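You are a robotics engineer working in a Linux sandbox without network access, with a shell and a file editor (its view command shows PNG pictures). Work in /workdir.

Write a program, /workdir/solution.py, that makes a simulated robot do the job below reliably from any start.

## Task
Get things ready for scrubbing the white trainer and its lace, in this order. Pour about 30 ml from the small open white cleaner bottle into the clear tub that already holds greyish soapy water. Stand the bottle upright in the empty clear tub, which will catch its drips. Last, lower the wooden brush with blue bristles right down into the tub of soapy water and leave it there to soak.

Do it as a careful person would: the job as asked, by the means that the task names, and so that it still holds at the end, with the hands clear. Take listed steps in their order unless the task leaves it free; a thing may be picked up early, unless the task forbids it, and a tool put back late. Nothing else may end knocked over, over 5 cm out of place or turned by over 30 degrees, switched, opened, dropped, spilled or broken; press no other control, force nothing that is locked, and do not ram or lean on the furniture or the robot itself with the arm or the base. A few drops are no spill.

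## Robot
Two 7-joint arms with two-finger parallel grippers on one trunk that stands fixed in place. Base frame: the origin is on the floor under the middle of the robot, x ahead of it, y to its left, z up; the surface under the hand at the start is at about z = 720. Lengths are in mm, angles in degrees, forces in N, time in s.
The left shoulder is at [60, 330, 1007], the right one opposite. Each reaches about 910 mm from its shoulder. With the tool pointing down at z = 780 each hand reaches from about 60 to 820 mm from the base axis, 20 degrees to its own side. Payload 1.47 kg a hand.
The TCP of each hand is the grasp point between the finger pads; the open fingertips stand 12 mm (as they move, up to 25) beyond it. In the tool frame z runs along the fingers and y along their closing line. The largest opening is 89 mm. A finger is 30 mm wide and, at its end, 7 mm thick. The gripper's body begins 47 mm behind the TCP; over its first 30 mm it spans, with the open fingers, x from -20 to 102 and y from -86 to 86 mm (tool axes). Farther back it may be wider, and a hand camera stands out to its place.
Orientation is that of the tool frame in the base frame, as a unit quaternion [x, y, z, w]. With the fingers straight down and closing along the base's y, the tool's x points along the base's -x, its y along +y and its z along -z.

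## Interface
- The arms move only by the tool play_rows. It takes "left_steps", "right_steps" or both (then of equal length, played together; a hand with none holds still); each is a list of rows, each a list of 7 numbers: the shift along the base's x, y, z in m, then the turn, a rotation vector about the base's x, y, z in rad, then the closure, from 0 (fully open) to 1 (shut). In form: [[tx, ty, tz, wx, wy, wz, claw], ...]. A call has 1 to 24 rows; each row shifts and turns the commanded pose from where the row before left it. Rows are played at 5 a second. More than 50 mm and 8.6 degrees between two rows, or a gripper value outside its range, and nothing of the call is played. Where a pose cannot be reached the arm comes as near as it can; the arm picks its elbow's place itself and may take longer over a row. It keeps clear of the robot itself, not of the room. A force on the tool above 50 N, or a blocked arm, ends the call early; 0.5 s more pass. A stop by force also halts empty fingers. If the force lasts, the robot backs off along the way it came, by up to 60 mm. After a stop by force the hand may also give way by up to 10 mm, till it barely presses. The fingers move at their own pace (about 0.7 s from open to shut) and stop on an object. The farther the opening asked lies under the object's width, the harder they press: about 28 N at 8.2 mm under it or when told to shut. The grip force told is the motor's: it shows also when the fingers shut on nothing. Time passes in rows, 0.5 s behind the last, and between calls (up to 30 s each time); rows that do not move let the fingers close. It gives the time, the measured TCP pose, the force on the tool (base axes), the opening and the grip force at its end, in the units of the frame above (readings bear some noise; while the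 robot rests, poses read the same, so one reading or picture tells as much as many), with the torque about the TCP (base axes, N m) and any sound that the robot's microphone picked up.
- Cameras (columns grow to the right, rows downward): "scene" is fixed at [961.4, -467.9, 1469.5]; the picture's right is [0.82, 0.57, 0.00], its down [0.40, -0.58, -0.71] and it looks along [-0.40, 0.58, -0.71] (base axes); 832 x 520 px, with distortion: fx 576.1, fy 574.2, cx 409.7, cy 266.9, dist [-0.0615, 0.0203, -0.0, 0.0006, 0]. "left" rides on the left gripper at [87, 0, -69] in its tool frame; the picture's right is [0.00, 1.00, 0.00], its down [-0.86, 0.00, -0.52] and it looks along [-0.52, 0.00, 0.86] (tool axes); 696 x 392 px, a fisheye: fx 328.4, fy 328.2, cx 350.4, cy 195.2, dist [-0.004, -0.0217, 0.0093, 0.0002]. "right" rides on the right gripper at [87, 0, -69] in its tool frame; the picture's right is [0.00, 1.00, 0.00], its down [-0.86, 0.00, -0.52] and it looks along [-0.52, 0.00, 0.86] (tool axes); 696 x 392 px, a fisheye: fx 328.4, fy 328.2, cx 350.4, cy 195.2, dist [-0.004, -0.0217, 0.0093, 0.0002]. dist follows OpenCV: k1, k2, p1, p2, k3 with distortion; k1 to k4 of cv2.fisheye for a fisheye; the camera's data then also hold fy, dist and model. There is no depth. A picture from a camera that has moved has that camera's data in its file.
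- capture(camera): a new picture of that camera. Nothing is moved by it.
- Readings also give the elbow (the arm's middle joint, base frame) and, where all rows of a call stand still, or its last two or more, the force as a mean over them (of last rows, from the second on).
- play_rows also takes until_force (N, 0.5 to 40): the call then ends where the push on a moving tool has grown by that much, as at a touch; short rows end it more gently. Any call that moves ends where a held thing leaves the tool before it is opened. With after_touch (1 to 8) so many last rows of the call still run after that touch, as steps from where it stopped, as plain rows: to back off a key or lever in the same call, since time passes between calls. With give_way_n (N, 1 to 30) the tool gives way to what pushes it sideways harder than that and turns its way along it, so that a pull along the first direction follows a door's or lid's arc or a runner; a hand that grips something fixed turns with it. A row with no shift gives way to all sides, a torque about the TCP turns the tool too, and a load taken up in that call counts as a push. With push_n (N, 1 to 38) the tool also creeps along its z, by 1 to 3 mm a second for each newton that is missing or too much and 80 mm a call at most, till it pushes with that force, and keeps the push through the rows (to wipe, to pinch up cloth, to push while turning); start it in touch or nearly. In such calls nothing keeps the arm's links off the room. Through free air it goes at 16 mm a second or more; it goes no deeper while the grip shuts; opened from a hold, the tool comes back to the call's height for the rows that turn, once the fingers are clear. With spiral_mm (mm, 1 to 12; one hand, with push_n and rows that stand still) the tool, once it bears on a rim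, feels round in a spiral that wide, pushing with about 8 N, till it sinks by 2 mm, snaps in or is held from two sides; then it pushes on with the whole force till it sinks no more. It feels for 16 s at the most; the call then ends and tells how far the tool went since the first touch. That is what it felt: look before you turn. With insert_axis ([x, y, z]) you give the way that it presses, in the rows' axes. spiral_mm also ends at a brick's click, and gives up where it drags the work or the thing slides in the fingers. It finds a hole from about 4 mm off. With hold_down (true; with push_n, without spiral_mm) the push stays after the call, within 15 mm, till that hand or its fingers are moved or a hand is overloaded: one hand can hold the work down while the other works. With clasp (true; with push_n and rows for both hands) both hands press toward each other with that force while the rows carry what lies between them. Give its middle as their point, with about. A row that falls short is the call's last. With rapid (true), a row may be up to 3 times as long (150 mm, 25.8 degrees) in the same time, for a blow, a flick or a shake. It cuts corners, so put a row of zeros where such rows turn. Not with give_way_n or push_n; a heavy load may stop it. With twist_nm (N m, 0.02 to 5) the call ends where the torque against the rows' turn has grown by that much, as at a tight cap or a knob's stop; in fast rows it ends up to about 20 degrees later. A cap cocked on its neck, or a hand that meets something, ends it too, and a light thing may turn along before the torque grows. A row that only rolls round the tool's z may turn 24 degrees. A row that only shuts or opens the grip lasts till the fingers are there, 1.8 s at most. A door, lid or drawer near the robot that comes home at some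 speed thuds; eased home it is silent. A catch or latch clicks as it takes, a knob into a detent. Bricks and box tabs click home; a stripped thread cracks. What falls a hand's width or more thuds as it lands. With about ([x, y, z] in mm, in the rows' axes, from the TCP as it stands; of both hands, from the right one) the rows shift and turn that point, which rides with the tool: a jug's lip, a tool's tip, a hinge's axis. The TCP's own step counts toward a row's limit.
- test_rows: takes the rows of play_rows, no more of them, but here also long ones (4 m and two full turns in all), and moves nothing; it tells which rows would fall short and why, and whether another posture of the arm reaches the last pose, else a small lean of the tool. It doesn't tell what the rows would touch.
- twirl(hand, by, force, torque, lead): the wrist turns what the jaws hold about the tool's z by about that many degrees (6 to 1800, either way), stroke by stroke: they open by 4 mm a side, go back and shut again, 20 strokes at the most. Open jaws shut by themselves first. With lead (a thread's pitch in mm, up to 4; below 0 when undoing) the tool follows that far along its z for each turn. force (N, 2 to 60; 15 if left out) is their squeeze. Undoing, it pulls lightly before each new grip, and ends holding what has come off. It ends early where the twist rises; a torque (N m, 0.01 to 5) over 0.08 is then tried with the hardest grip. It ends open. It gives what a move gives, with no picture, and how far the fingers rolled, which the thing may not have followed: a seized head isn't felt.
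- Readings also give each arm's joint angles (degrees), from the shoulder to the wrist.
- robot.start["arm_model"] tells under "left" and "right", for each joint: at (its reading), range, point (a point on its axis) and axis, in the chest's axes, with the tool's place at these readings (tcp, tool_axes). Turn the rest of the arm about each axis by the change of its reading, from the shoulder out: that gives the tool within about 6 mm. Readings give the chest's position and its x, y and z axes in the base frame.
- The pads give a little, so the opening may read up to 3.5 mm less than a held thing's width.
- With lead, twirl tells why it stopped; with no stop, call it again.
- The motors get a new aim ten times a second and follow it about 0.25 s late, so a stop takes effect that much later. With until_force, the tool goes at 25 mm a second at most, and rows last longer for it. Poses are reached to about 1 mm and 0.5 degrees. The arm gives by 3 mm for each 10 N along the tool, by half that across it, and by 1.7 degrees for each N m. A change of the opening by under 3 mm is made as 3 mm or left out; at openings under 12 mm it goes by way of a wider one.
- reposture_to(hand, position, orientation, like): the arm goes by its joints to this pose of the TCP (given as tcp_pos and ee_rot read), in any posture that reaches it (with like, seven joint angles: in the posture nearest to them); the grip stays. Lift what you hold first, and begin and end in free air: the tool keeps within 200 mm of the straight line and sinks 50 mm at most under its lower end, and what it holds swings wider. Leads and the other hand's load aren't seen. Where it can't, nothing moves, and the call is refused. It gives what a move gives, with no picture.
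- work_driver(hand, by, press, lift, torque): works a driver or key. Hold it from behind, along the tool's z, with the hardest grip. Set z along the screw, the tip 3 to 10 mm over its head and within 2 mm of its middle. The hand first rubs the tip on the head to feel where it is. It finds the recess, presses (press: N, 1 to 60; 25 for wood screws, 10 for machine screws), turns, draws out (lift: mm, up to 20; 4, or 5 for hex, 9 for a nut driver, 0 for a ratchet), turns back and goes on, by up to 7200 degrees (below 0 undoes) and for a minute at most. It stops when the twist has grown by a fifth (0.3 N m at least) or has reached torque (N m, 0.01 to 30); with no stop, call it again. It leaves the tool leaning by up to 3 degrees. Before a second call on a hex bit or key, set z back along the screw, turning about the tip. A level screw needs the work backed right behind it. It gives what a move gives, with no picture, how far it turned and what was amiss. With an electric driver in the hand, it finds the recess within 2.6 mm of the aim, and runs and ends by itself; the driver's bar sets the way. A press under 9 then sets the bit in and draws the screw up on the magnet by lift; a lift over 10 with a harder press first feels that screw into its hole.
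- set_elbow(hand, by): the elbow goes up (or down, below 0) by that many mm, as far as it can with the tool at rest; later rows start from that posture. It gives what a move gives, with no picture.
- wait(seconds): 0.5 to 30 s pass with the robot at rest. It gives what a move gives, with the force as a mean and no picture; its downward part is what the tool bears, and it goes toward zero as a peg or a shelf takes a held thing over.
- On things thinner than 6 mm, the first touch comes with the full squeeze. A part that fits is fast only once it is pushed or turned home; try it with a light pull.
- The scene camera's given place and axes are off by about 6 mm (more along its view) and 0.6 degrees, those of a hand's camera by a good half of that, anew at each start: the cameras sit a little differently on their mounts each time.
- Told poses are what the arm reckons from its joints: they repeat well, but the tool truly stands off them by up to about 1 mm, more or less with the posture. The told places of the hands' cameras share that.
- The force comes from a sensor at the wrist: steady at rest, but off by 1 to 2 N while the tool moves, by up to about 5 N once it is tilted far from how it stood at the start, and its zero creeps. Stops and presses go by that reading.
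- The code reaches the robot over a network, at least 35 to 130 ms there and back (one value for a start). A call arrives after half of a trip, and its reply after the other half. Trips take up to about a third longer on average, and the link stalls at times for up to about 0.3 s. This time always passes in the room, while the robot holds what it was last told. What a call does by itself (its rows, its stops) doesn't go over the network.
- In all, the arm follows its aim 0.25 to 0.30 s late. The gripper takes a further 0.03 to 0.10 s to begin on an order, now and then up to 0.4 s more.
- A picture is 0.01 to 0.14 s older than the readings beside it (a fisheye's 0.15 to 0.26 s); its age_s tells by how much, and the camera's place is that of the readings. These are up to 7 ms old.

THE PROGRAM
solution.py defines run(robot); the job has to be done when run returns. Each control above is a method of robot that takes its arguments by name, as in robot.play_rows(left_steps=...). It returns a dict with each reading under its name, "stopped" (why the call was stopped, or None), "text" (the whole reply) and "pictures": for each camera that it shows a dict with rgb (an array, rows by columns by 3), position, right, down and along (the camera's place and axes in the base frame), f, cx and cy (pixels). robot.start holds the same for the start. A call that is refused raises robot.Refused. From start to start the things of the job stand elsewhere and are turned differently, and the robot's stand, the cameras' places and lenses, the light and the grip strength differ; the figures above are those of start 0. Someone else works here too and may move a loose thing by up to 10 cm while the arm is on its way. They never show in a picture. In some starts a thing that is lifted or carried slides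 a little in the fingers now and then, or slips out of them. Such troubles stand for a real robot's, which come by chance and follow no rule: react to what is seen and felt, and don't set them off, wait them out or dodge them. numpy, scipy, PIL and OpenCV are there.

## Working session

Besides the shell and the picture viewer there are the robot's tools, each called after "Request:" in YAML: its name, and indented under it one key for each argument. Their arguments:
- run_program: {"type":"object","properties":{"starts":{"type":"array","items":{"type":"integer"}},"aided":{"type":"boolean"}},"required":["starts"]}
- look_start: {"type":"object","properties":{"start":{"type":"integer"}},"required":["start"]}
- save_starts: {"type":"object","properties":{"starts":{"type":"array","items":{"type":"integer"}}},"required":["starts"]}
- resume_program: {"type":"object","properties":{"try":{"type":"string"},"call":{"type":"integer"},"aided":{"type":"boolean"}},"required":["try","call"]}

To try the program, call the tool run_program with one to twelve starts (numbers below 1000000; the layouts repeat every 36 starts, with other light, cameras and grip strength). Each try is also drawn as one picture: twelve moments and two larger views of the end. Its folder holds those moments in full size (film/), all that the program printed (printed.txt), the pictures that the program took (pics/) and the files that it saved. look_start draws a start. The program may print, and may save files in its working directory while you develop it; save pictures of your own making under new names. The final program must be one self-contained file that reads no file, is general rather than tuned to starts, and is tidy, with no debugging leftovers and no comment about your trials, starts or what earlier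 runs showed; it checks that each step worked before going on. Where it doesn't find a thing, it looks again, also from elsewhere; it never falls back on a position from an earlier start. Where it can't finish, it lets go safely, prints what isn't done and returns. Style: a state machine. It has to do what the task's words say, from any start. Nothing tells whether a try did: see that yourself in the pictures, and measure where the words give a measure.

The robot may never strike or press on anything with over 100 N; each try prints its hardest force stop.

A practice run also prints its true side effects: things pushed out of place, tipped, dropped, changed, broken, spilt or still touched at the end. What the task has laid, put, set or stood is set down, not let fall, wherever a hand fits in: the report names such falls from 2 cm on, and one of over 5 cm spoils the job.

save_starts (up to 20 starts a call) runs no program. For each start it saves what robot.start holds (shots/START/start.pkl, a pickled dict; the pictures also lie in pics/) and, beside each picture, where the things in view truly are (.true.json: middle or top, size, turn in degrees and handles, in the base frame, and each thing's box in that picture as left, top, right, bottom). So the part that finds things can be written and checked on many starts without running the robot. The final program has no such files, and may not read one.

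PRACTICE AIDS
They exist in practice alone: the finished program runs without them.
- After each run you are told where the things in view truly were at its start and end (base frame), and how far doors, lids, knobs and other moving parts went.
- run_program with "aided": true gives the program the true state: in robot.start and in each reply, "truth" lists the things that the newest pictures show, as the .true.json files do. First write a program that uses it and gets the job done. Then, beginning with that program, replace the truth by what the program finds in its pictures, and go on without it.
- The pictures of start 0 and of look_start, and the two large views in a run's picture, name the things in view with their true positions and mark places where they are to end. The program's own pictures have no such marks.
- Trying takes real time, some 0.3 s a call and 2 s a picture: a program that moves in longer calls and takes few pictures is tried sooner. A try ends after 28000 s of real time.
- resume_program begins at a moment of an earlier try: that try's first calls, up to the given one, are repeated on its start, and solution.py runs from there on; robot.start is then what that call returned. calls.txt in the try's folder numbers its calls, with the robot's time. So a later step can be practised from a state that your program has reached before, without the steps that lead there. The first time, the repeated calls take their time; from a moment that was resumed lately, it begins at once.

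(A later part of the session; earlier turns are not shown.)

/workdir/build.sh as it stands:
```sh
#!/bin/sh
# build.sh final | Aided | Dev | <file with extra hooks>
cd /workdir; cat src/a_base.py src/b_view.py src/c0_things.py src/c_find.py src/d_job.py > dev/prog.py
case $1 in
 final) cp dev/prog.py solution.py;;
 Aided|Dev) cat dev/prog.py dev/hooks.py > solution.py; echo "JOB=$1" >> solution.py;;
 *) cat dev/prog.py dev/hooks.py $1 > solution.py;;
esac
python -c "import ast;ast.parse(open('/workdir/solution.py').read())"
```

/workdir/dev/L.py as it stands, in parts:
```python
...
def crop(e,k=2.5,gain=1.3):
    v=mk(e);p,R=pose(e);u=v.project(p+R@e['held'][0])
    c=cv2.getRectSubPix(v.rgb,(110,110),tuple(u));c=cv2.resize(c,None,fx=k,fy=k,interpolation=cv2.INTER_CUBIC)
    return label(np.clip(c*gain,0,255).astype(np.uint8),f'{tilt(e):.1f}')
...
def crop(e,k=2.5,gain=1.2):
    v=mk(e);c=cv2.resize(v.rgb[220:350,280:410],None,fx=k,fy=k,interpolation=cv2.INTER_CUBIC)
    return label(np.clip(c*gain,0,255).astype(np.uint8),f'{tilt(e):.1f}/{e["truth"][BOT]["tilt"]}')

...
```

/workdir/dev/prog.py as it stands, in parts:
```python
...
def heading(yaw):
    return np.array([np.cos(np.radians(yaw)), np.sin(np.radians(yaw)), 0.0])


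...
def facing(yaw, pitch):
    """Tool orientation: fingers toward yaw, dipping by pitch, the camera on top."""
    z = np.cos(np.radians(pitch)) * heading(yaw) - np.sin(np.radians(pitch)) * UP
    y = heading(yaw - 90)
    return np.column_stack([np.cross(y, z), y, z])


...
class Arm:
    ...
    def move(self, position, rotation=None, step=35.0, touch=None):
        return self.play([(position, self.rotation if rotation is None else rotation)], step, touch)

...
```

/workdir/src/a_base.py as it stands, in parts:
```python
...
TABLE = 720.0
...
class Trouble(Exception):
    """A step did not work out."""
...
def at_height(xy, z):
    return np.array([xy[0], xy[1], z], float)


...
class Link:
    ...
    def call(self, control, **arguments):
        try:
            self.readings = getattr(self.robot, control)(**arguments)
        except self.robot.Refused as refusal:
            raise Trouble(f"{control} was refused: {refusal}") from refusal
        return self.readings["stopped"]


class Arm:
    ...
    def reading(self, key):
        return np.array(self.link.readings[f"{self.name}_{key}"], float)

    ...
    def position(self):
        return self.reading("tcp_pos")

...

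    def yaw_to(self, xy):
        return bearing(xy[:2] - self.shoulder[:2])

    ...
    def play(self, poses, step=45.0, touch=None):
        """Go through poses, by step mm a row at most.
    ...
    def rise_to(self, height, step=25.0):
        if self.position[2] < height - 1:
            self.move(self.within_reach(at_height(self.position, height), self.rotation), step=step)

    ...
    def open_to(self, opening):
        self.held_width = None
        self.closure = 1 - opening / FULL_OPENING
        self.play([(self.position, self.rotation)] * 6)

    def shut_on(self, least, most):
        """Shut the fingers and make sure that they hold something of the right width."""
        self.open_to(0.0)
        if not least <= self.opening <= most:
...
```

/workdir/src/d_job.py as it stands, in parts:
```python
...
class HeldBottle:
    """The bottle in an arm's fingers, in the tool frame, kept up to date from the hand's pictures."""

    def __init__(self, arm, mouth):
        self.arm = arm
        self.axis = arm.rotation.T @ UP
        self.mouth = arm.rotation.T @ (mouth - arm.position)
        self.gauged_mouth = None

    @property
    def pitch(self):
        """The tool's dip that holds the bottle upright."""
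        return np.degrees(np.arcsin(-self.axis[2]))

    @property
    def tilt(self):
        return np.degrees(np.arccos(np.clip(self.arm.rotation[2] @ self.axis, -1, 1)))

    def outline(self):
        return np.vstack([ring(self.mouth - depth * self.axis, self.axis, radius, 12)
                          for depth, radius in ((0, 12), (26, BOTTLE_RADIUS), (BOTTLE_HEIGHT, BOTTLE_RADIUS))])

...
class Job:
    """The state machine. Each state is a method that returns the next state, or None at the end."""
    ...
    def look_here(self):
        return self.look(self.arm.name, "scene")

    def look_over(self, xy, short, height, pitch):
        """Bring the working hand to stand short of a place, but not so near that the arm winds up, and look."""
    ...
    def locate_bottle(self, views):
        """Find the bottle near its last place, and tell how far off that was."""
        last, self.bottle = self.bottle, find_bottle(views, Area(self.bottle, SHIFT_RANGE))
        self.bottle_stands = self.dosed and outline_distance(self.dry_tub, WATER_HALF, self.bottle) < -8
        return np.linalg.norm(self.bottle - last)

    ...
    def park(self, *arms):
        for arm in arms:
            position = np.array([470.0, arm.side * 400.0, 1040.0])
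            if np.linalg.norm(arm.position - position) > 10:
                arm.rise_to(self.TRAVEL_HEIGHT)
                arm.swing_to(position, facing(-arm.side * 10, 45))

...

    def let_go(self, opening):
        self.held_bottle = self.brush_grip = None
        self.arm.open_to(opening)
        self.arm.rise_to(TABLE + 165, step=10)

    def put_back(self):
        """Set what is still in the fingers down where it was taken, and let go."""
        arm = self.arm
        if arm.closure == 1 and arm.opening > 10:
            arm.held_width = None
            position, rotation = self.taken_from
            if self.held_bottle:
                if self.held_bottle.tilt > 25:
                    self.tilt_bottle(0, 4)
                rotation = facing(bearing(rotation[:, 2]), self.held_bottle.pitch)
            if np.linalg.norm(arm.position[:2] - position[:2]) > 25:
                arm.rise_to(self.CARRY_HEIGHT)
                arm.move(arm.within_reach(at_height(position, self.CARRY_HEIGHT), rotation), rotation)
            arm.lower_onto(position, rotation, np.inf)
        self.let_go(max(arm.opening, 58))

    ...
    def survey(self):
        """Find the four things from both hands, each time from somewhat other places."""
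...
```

```bash
cd /workdir; grep -n -i -B8 -A12 "refus" runs/026_start1045/calls.txt | cut -c1-120 | head -50; ls runs/026_start1045/pics/*.png | xargs -n1 basename | sed 's/.png//' | tr '\n' ' ' | cut -c1-1100; echo; cat dev/t_pa.py; cd dev; (timeout 550 python t_pa.py '025*' > /tmp/o1 2>&1 & timeout 550 python t_pa.py '026*' > /tmp/o2 2>&1; wait; cat /tmp/o1 /tmp/o2)
```

```text
000_left 000_right 000_scene 005_left 006_right 007_scene 012_left 013_right 017_left 018_right 025_right 026_scene 029_right 030_scene 035_right 036_scene 039_right 043_right 053_left 054_right 056_scene 060_left 061_right 066_left 067_right 073_right 074_scene 077_right 078_scene 083_right 084_scene 087_right 097_left 098_right 099_scene 103_left 104_right 112_left 113_right 114_scene 118_left 119_right 124_left 125_right 131_left 132_right 133_scene 137_left 138_right 142_left 143_right 149_right 150_scene 153_right 154_scene 158_right 159_scene 162_right 165_right 169_right 170_scene 174_right 175_scene 179_right 180_scene 183_right 184_scene 188_right 189_scene 196_right 197_scene 200_right 201_scene 204_right 205_scene 211_right 212_scene 217_left 218_scene 222_left 223_scene 228_left 229_scene 240_left 241_scene 245_left 246_scene 251_left 252_scene 264_left 265_scene 269_left 270_scene 275_left 276_scene 282_left 283_scene 286_left 287_scene 293_left 294_scene 

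from L import *
import re
ims=[]
for d in sorted(sum((glob.glob('/workdir/runs/'+g) for g in sys.argv[1:]),[])):
    run=os.path.basename(d);k=int(run.split('start')[1])%36;T={}
    for f in glob.glob(f'/workdir/shots/{k}/pics/*.true.json'):
        j=json.load(open(f));j=j['things'] if isinstance(j,dict) else j
        for t in j: T[t['name']]=t
    w=tp(T[WET],90);names=[os.path.basename(f)[:-4] for f in sorted(glob.glob(d+'/pics/*.png'))]
    area=Area(w.xy,80);ins=outline_distance(w,WATER_HALF,area.grid(0,1))<-1;best=[]
    for n in names[20:]:
        v=pic(run,n);c,wt=v.top_view(area,WATER_LEVEL,1,0)
        if (wt[ins]>0).mean()<.8: continue
        L=c.mean(2)[ins];
        if np.mean(L<np.median(L)-.45)>.01 or np.mean((c[...,0]-c[...,2])[ins]>np.median((c[...,0]-c[...,2])[ins])+.15)>.01 or (wt[ins]>0).mean()<.97: continue
        g=cv2.GaussianBlur(c[...,1]-c[...,0],(0,0),1.5);b=np.percentile(g[ins&(wt>0)],35)
        m=(g-b>.035)&ins&(wt>0)&(c.mean(2)>np.median(c.mean(2)[ins])-.4)
        lab,nn=ndimage.label(m)
        if not nn: continue
        m=ndimage.binary_fill_holes(lab==np.bincount(lab[lab>0]).argmax())
        if not 500<m.sum()<4000 or abs(np.argwhere(m).mean(0)-80).max()>25: continue
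        im=np.clip((np.exp(c)-10)*1.2,0,255).astype(np.uint8);im[m&~ndimage.binary_erosion(m)]=(255,0,0)
        best.append((wt[ins].mean(),int(m.sum()),im,n))
    said=re.findall(r'about (\d+)',open(d+'/printed.txt').read())
    best.sort(key=lambda b:b[1]);print(run,said,[b[1] for b in best][::max(1,len(best)//6)]);best=best[len(best)//2:]
    if best: ims.append(label(cv2.resize(best[0][2],None,fx=1.4,fy=1.4),run[-4:]+' %d'%best[0][1]))
grid(ims,6,'a')
025_start1023 ['32'] [1836, 2047, 2057, 2070, 2078, 2092, 2097, 2115]
025_start1024 ['30'] [641, 1679, 1754, 1824, 1825, 1847, 1852, 1864, 1868, 1885, 1920]
025_start1025 ['31'] [1871, 1877, 1901, 1909, 1914, 1917, 1922, 1924]
025_start1026 ['29'] [1876, 1886, 1903, 1921, 1937]
025_start1027 ['30'] [1697, 1950, 1972, 1983, 1996, 2005, 2029]
025_start1028 [] [1870, 1909, 1953, 2036, 2065, 2099]
025_start1029 ['31'] [1809, 1812, 1833, 1892, 1902, 2154]
025_start1030 ['31'] [1741, 1881, 1906, 1945, 1955, 1961, 1966, 1979]
025_start1031 ['31'] [1706, 2026, 2031, 2037, 2042, 2059, 2069, 2088]
025_start1032 ['31'] [1772, 1945, 2013, 2024, 2046, 2066, 2088]
025_start1033 ['31'] [1890, 1920, 1921, 1943, 1948, 2010]
025_start1034 ['30'] [1871, 1935, 1945, 1963, 1964, 1982]
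026_start1028 ['31'] [1819, 1825, 1868]
026_start1035 ['30'] [1805, 1816, 1821, 1833, 1838, 1838]
026_start1036 ['31'] [2043, 2043, 2085, 2090, 2100, 2102, 2116]
026_start1037 ['30'] [2002, 2040, 2080, 2104, 2117, 2132, 2173, 2179, 2231]
026_start1038 ['30'] [2025, 2032, 2039, 2050, 2051, 2057, 2058, 2059, 2086]
026_start1039 ['30'] [2007, 2020, 2027, 2029, 2032, 2038, 2039, 2064]
026_start1041 ['31'] [1965, 1985, 1996, 1999, 2006, 2015, 2038]
026_start1042 ['30'] [1846, 1849, 1860, 1861, 1889, 1908]
026_start1043 ['30'] [1555, 1697, 1710, 1711, 1712, 1720, 1732, 1742]
026_start1044 ['31'] [1280, 1612, 1963, 2040, 2064, 2078, 2116]
026_start1045 ['30'] [774, 1022, 1046, 1074, 1109, 1432, 1880, 2427]
026_start1046 ['30'] [1874, 1896, 1905, 1914, 1919, 1934]
```

View /workdir/runs/026_start1045/film.png

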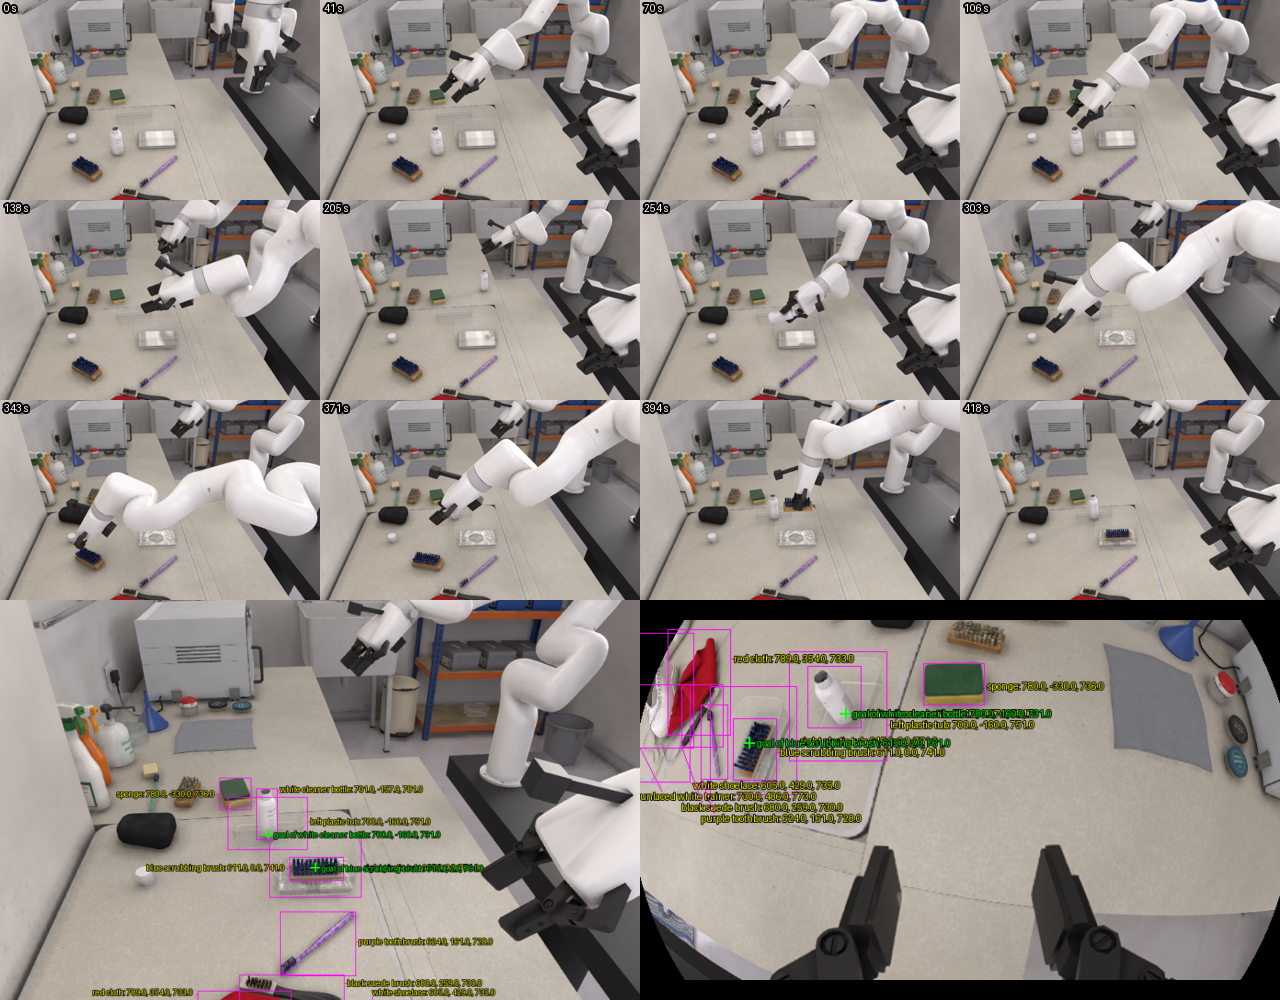

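```bash
cd /workdir && python -c "
from PIL import Image,ImageDraw
r='runs/026_start1045/pics/'
ns=['087_right','098_right','099_scene','104_right','113_right','114_scene','119_right','125_right','132_right','133_scene','138_right','143_right']
W=Image.new('RGB',(1392,1100))
for i,n in enumerate(ns):
    im=Image.open(r+n+'.png').resize((464,275));ImageDraw.Draw(im).text((3,3),n,fill='yellow');W.paste(im,((i%3)*464,(i//3)*275))
W.save('view/a.png')"; sed -n 72,135p runs/026_start1045/calls.txt | tr '\n' ';'
```

```text
72 111.9 s capture;73 114.5 s play_rows;74 115.6 s wait;75 115.6 s capture;76 118.0 s play_rows;77 119.5 s play_rows;78 121.7 s play_rows;79 123.1 s play_rows;80 124.6 s play_rows;81 127.3 s reposture_to;82 128.4 s wait;83 128.4 s capture;84 128.5 s capture;85 128.6 s capture;86 131.9 s reposture_to;87 133.8 s reposture_to;88 134.9 s wait;89 134.9 s capture;90 135.0 s capture;91 137.6 s reposture_to;92 139.4 s play_rows;93 141.6 s reposture_to;94 143.4 s reposture_to;95 144.4 s wait;96 144.5 s capture;97 144.6 s capture;98 144.7 s capture;99 147.1 s reposture_to;100 148.7 s reposture_to;101 149.7 s wait;102 149.8 s capture;103 149.8 s capture;104 151.4 s reposture_to;105 153.0 s reposture_to;106 154.0 s wait;107 154.1 s capture;108 154.2 s capture;109 169.3 s play_rows;110 171.3 s reposture_to;111 173.8 s reposture_to;112 174.9 s wait;113 174.9 s capture;114 175.0 s capture;115 175.1 s capture;116 176.8 s reposture_to;117 178.3 s reposture_to;118 179.3 s wait;119 179.4 s capture;120 179.5 s capture;121 181.1 s reposture_to;122 182.7 s reposture_to;123 183.7 s wait;124 183.8 s capture;125 183.9 s capture;126 198.9 s reposture_to;127 200.9 s play_rows;128 203.4 s reposture_to;129 204.5 s wait;130 204.5 s capture;131 204.6 s capture;132 206.0 s play_rows;133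 207.1 s wait;134 207.1 s capture;135 207.2 s capture;
```

View /workdir/view/a.png

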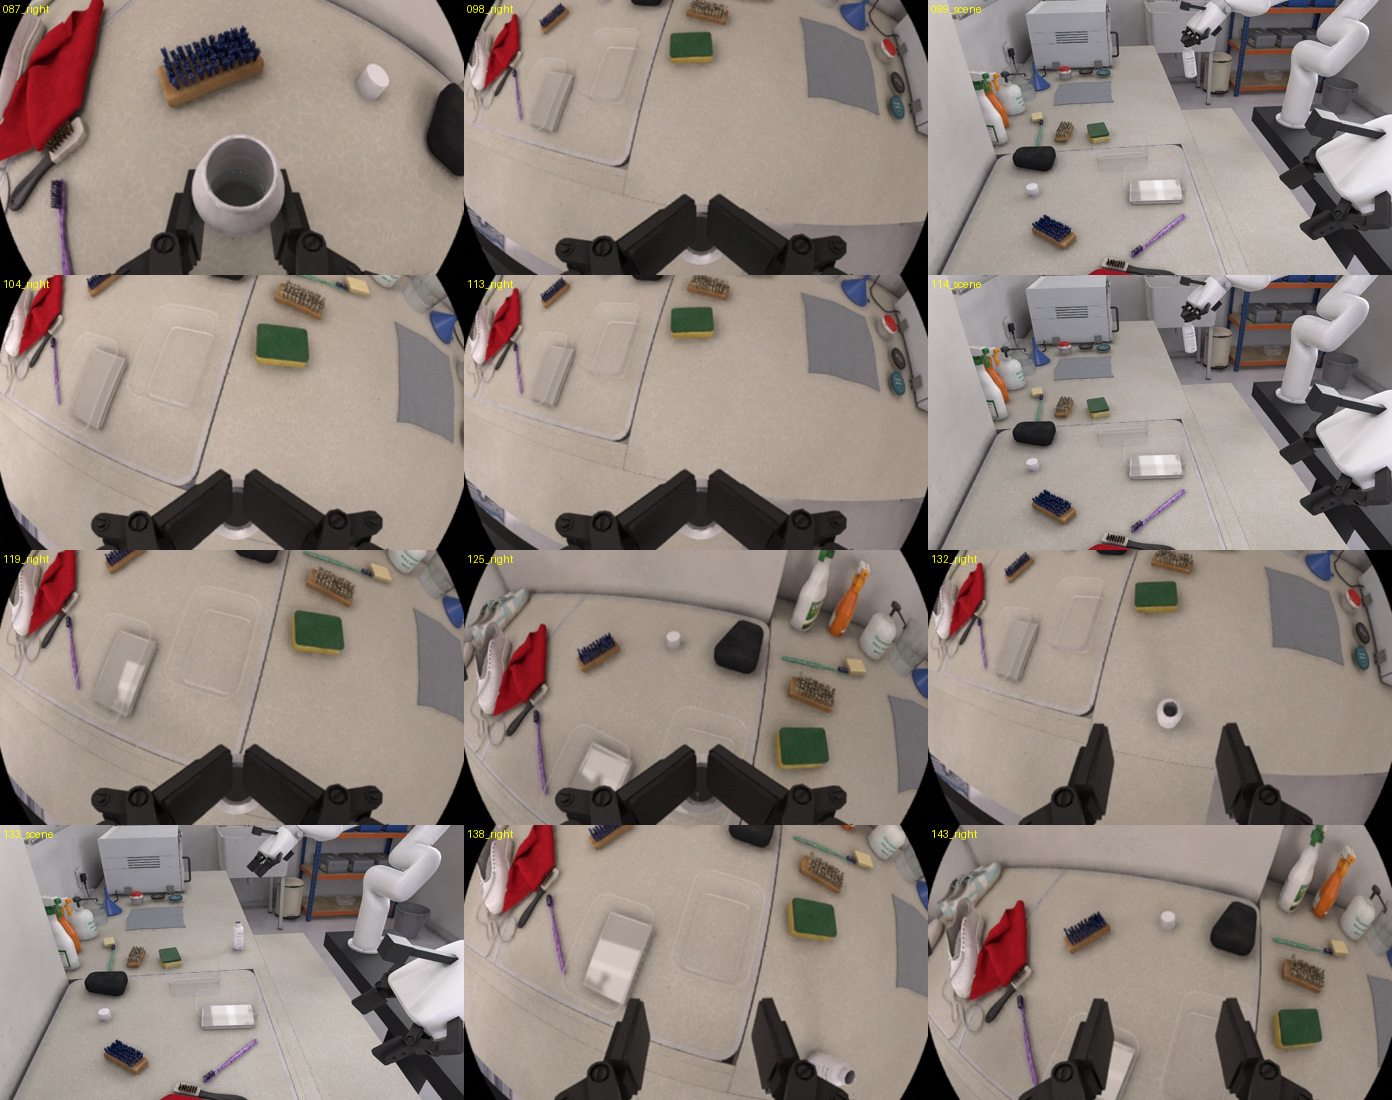

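```bash
cd /workdir; cp solution.py dev/solution_v4.py; cat > solution.py <<'E'
def run(robot):
    s=robot.start
    print({k:s[k] for k in('t','right_tcp_pos','right_grip_width','right_grasp_force','right_contact_force','stopped')}); print(s['text'][:400])
    s=robot.wait(seconds=1.0)
    print({k:s[k] for k in('t','right_tcp_pos','right_grip_width','right_grasp_force','right_contact_force','stopped')})
    robot.capture(camera='right');robot.capture(camera='scene')
E
```

```text
(no output)
```

Request:
resume_program:
  try: "026_start1045"
  call: 76

```text
start 1045: the program ran to its end; ended at 120 s after 3 calls; force stops 0; side effects: none; picture: runs/027_start1045/film.png
truly, at the start (base frame, mm): white cleaner bottle middle [769.0, 53.0, 777.0], turned -140.0 degrees; right plastic tub middle [615.0, 2.0, 751.0], turned -94.0 degrees; left plastic tub middle [700.0, -160.0, 751.0], turned -90.0 degrees; blue scrubbing brush middle [872.0, 136.0, 737.0], turned -37.0 degrees; purple toothbrush middle [624.0, 161.0, 728.0], turned 40.0 degrees
truly, at the end (base frame, mm): white cleaner bottle middle [765.0, 49.0, 777.0], turned -151.0 degrees; right plastic tub middle [615.0, 2.0, 751.0], turned -94.0 degrees; left plastic tub middle [700.0, -160.0, 751.0], turned -90.0 degrees; blue scrubbing brush middle [872.0, 136.0, 737.0], turned -37.0 degrees; purple toothbrush middle [624.0, 161.0, 728.0], turned 40.0 degrees; white bottle cap middle [950.0, -30.0, 734.0], turned -90.0 degrees; black suede brush middle [680.0, 259.0, 730.0], turned -20.0 degrees; black polishing block middle [973.0, -177.0, 742.0], turned -94.0 degrees; white shoelace middle [605.0, 429.0, 735.0]; red cloth middle [789.0, 354.0, 733.0], its own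 corners [[621.0, 359.0, 743.0], [802.0, 344.0, 725.0], [881.0, 437.0, 723.0], [838.0, 363.0, 773.0]], 45% lying open; sponge middle [780.0, -330.0, 736.0]; unlaced white trainer middle [730.0, 486.0, 773.0], turned -138.0 degrees; pale soft brush middle [900.0, -350.0, 737.0], turned -98.0 degrees
{'t': 118.0, 'right_tcp_pos': [757.3, 43.9, 861.9], 'right_grip_width': 23.2, 'right_grasp_force': 0.1, 'right_contact_force': [1.5, 1.7, 1.4], 'stopped': 'stopped in row 7 (right hand): the held thing left the tool; the commanded pose is now the measured one'}
t: 118.0
left_tcp_pos: [469.9, 399.7, 1040.4]
left_ee_rot: [0.921, -0.081, 0.381, 0.032]
left_contact_force: [0.0, 0.7, -0.5]
left_ft_torque: [-0.08, -0.06, -0.07]
left_grip_width: 88.7
left_grasp_force: 0.0
left_joint angles: [15.7, -43.8, -30.8, 157.3, -9.0, 19.9, -18.5]
left_elbow: [-96.9, 402.1, 1250.0]
right_tcp_pos: [757.3, 43.9, 861.9]
right_ee_rot: [0.861, 0.216, 0.447, -0.113]
right_conta
{'t': 119.5, 'right_tcp_pos': [757.3, 43.9, 861.9], 'right_grip_width': 0.0, 'right_grasp_force': 22.8, 'right_contact_force': [1.4, 1.8, 1.4], 'stopped': None}
```

```bash
cd /workdir && python - <<'E'
p='src/a_base.py';s=open(p).read()
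s=s.replace('''        self.play([(self.position, self.rotation)] * 6)

''','''        self.play([(self.position, self.rotation)] * 6)
        if self.opening < opening - 10:
            raise Trouble("the fingers do not open")

''')
s=s.replace('''    def yaw_to(self, xy):''','''    @property
    def is_shut(self):
        return self.opening < 10

    def yaw_to(self, xy):''')
open(p,'w').write(s)
p='src/d_job.py';s=open(p).read()
s=s.replace('''    def let_go(self, opening):
        self.held_bottle = self.brush_grip = None
        self.arm.open_to(opening)
        self.arm.rise_to(TABLE + 165, step=10)
''','''    def let_go(self, opening):
        """Open the fingers and rise. Shut ones rise first: their tips may stand in the bottle's mouth."""
        arm = self.arm
        self.held_bottle = self.brush_grip = None
        if arm.is_shut:
            arm.open_to(0.0)
            arm.rise_to(arm.position[2] + 40, step=10)
        arm.open_to(opening)
        arm.rise_to(TABLE + 165, step=10)
''')
s=s.replace('''        """Set what is still in the fingers down where it was taken, and let go."""
        arm = self.arm
        if arm.closure == 1 and arm.opening > 10:
''','''        """Let the fingers come to rest, set what is still in them down where it was taken, and let go."""
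        arm = self.arm
        self.link.call("wait", seconds=1)
        if arm.closure == 1 and not arm.is_shut:
''')
open(p,'w').write(s)
E
cat > dev/x6.py <<'E'
def run(robot):
    j=Job(robot);a=j.arm=j.arms[1];a.closure=1;j.taken_from=(at_height(a.position,792),a.rotation)
    print(a.position,a.opening,a.reading('grasp_force'));j.put_back();print(a.position,a.opening);j.look_here()
E
./build.sh dev/x6.py
```

```text
(no output)
```

Request:
resume_program:
  try: "026_start1045"
  call: 76

```text
start 1045: the program ran to its end; ended at 127 s after 7 calls; force stops 0; side effects: none; picture: runs/028_start1045/film.png
truly, at the start (base frame, mm): white cleaner bottle middle [769.0, 53.0, 777.0], turned -140.0 degrees; right plastic tub middle [615.0, 2.0, 751.0], turned -94.0 degrees; left plastic tub middle [700.0, -160.0, 751.0], turned -90.0 degrees; blue scrubbing brush middle [872.0, 136.0, 737.0], turned -37.0 degrees; purple toothbrush middle [624.0, 161.0, 728.0], turned 40.0 degrees
truly, at the end (base frame, mm): white cleaner bottle middle [763.0, 52.0, 777.0], turned -153.0 degrees; right plastic tub middle [615.0, 2.0, 751.0], turned -94.0 degrees; left plastic tub middle [700.0, -160.0, 751.0], turned -90.0 degrees; blue scrubbing brush middle [872.0, 136.0, 737.0], turned -37.0 degrees; purple toothbrush middle [624.0, 161.0, 728.0], turned 40.0 degrees; white bottle cap middle [950.0, -30.0, 734.0], turned -90.0 degrees; black suede brush middle [680.0, 259.0, 730.0], turned -20.0 degrees; white shoelace middle [605.0, 429.0, 735.0]; black polishing block middle [973.0, -177.0, 742.0], turned -94.0 degrees; red cloth middle [789.0, 354.0, 733.0], its own corners [[621.0, 359.0, 743.0], [802.0, 344.0, 725.0], [881.0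, 437.0, 723.0], [838.0, 363.0, 773.0]], 45% lying open; sponge middle [780.0, -330.0, 736.0]; unlaced white trainer middle [730.0, 486.0, 773.0], turned -138.0 degrees; pale soft brush middle [900.0, -350.0, 737.0], turned -98.0 degrees
[757.6  44.2 865.5] 23.5 27.7
[757.1  44.3 886.4] 57.7
```

Request:
resume_program:
  try: "026_start1045"
  call: 78

```text
start 1045: the program ran to its end; ended at 131 s after 8 calls; force stops 0; side effects: none; picture: runs/029_start1045/film.png
truly, at the start (base frame, mm): white cleaner bottle middle [769.0, 53.0, 777.0], turned -140.0 degrees; right plastic tub middle [615.0, 2.0, 751.0], turned -94.0 degrees; left plastic tub middle [700.0, -160.0, 751.0], turned -90.0 degrees; blue scrubbing brush middle [872.0, 136.0, 737.0], turned -37.0 degrees; purple toothbrush middle [624.0, 161.0, 728.0], turned 40.0 degrees
truly, at the end (base frame, mm): white cleaner bottle middle [755.0, 42.0, 777.0], turned -148.0 degrees; right plastic tub middle [615.0, 2.0, 751.0], turned -94.0 degrees; left plastic tub middle [700.0, -160.0, 751.0], turned -90.0 degrees; blue scrubbing brush middle [872.0, 136.0, 737.0], turned -37.0 degrees; purple toothbrush middle [624.0, 161.0, 728.0], turned 40.0 degrees; white bottle cap middle [950.0, -30.0, 734.0], turned -90.0 degrees; black suede brush middle [680.0, 259.0, 730.0], turned -20.0 degrees; white shoelace middle [605.0, 429.0, 735.0]; black polishing block middle [973.0, -177.0, 742.0], turned -94.0 degrees; red cloth middle [789.0, 354.0, 733.0], its own corners [[621.0, 359.0, 743.0], [802.0, 344.0, 725.0], [881.0, 437.0, 723.0], [838.0, 363.0, 773.0]], 45% lying open; sponge middle [780.0, -330.0, 736.0]; unlaced white trainer middle [730.0, 486.0, 773.0],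 turned -138.0 degrees; pale soft brush middle [900.0, -350.0, 737.0], turned -98.0 degrees
[757.4  44.2 854.4] 61.5 0.1
[757.   44.2 895.4] 58.0
```

```bash
cd /workdir && cat > dev/x6.py <<'E'
def run(robot):
    j=Job(robot);j.survey();a=j.arm=j.arms[1];j.park(j.arms[0])
    for short in (8,11,4):
        j.locate_bottle(j.look_over(j.bottle,70,j.TRAVEL_HEIGHT,32))
        yaw=a.yaw_to(j.bottle);R=facing(yaw,35);p=at_height(j.bottle,880)-short*heading(yaw)
        a.move(p,R);j.locate_bottle(j.look_here());p=at_height(j.bottle,880)-short*heading(yaw);a.move(p,R);a.open_to(0.0)
        a.move(at_height(p,830),R,step=4,touch=3);print(short,'touch at',a.position[2])
        try: a.open_to(58);print('opened',a.opening)
        except Trouble as t: print(t,a.opening,a.reading('grasp_force'))
        j.look_here();j.put_back();print('after',a.position[2],a.opening,j.locate_bottle(j.look_here()))
E
./build.sh dev/x6.py
```

```text
(no output)
```

Request:
run_program:
  starts: [1045]
  aided: true

```text
start 1045: the program ran to its end; ended at 101 s after 82 calls; force stops 0; side effects: cleaner bottle is still touched; picture: runs/030_start1045/film.png
truly, at the start (base frame, mm): white cleaner bottle middle [769.0, 53.0, 777.0], turned -140.0 degrees; right plastic tub middle [615.0, 2.0, 751.0], turned -94.0 degrees; left plastic tub middle [700.0, -160.0, 751.0], turned -90.0 degrees; blue scrubbing brush middle [872.0, 136.0, 737.0], turned -37.0 degrees; purple toothbrush middle [624.0, 161.0, 728.0], turned 40.0 degrees
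truly, at the end (base frame, mm): white cleaner bottle middle [728.0, 30.0, 815.0], turned -152.0 degrees; right plastic tub middle [615.0, 2.0, 751.0], turned -94.0 degrees; left plastic tub middle [700.0, -160.0, 751.0], turned -90.0 degrees; blue scrubbing brush middle [872.0, 136.0, 737.0], turned -37.0 degrees; purple toothbrush middle [624.0, 161.0, 728.0], turned 40.0 degrees; white bottle cap middle [950.0, -30.0, 734.0], turned -90.0 degrees; black suede brush middle [680.0, 259.0, 730.0], turned -20.0 degrees; white shoelace middle [605.0, 429.0, 735.0]; black polishing block middle [973.0, -177.0, 742.0], turned -94.0 degrees; red cloth middle [789.0, 354.0, 733.0], its own corners [[621.0, 359.0, 743.0], [802.0, 344.0, 725.0], [881.0, 437.0, 723.0], [838.0, 363.0, 773.0]], 45% lying open; sponge middle [780.0, -330.0, 736.0]; unlaced white trainer middle [730.0, 486.0, 773.0], turned -138.0 degrees; pale soft brush middle [900.0, -350.0, 737.0], turned -98.0 degrees
8 touch at 854.6
opened 57.7
after 884.2 57.7 17.43341384566552
11 touch at 857.1
opened 58.3
after 885.0 58.3 13.643651096667922
4 touch at 853.5
opened 61.2
after 885.3 64.4 106.34980346666964
```

```bash
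cd /workdir && python -c "
from PIL import Image,ImageDraw
import glob,os
fs=sorted(glob.glob('runs/030_start1045/pics/*.png'));print([os.path.basename(f) for f in fs])
fs=fs[-8:]
W=Image.new('RGB',(1392,700))
for i,f in enumerate(fs):
    im=Image.open(f); im=(im.crop((150,120,550,392)) if 'right' in f else im.crop((200,130,500,430))).resize((348,350));ImageDraw.Draw(im).text((3,3),os.path.basename(f),fill='yellow');W.paste(im,((i//2)*348,(i%2)*350))
W.save('view/a.png')"
```

```text
['000_left.png', '000_right.png', '000_scene.png', '005_left.png', '006_right.png', '007_scene.png', '012_left.png', '013_right.png', '018_left.png', '019_right.png', '024_right.png', '025_scene.png', '028_right.png', '029_scene.png', '036_right.png', '037_scene.png', '043_right.png', '044_scene.png', '048_right.png', '049_scene.png', '052_right.png', '053_scene.png', '060_right.png', '061_scene.png', '067_right.png', '068_scene.png', '072_right.png', '073_scene.png', '076_right.png', '077_scene.png', '084_right.png', '085_scene.png', '091_right.png', '092_scene.png']
```

View /workdir/view/a.png

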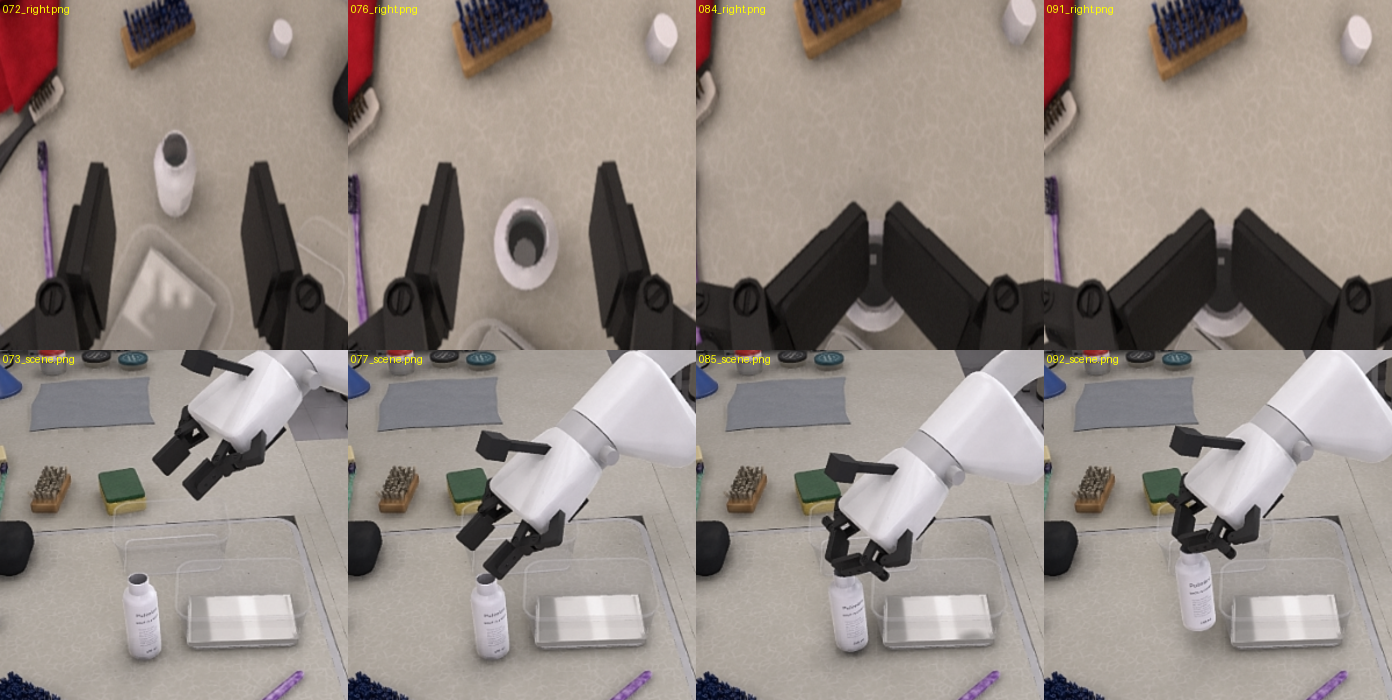

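```bash
cd /workdir; python - <<'E'
s=open('dev/x6.py').read()
a=s.index("        try:");b=s.index("        j.look_here();j.put_back()")
s=s[:a]+s[b:].replace("j.look_here();j.put_back()","j.put_back()")
s=s.replace("(8,11,4)","(4,8,2,6)")
open('dev/x6.py','w').write(s)
E
./build.sh dev/x6.py
```

```text
(no output)
```

Request:
run_program:
  starts: [1045]
  aided: true

```text
start 1045: the program ran to its end; ended at 115 s after 92 calls; force stops 0; side effects: none; picture: runs/031_start1045/film.png
truly, at the start (base frame, mm): white cleaner bottle middle [769.0, 53.0, 777.0], turned -140.0 degrees; right plastic tub middle [615.0, 2.0, 751.0], turned -94.0 degrees; left plastic tub middle [700.0, -160.0, 751.0], turned -90.0 degrees; blue scrubbing brush middle [872.0, 136.0, 737.0], turned -37.0 degrees; purple toothbrush middle [624.0, 161.0, 728.0], turned 40.0 degrees
truly, at the end (base frame, mm): white cleaner bottle middle [769.0, 53.0, 777.0], turned -140.0 degrees; right plastic tub middle [615.0, 2.0, 751.0], turned -94.0 degrees; left plastic tub middle [700.0, -160.0, 751.0], turned -90.0 degrees; blue scrubbing brush middle [872.0, 136.0, 737.0], turned -37.0 degrees; purple toothbrush middle [624.0, 161.0, 728.0], turned 40.0 degrees; white bottle cap middle [950.0, -30.0, 734.0], turned -90.0 degrees; black suede brush middle [680.0, 259.0, 730.0], turned -20.0 degrees; white shoelace middle [605.0, 429.0, 735.0]; black polishing block middle [973.0, -177.0, 742.0], turned -94.0 degrees; red cloth middle [789.0, 354.0, 733.0], its own corners [[621.0, 359.0, 743.0], [802.0, 344.0, 725.0], [881.0, 437.0, 723.0], [838.0, 363.0, 773.0]], 45% lying open; sponge middle [780.0, -330.0, 736.0]; unlaced white trainer middle [730.0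, 486.0, 773.0], turned -138.0 degrees
4 touch at 853.8
after 894.1 58.3 0.5565260854251661
8 touch at 853.9
after 894.3 58.0 0.7117336012642494
2 touch at 853.9
after 894.2 58.0 0.1811022846042889
6 touch at 853.8
after 893.7 58.0 0.10783232865605757
```

```bash
cd /workdir && ./build.sh final && awk 'length>120' solution.py
```

```text
(no output)
```

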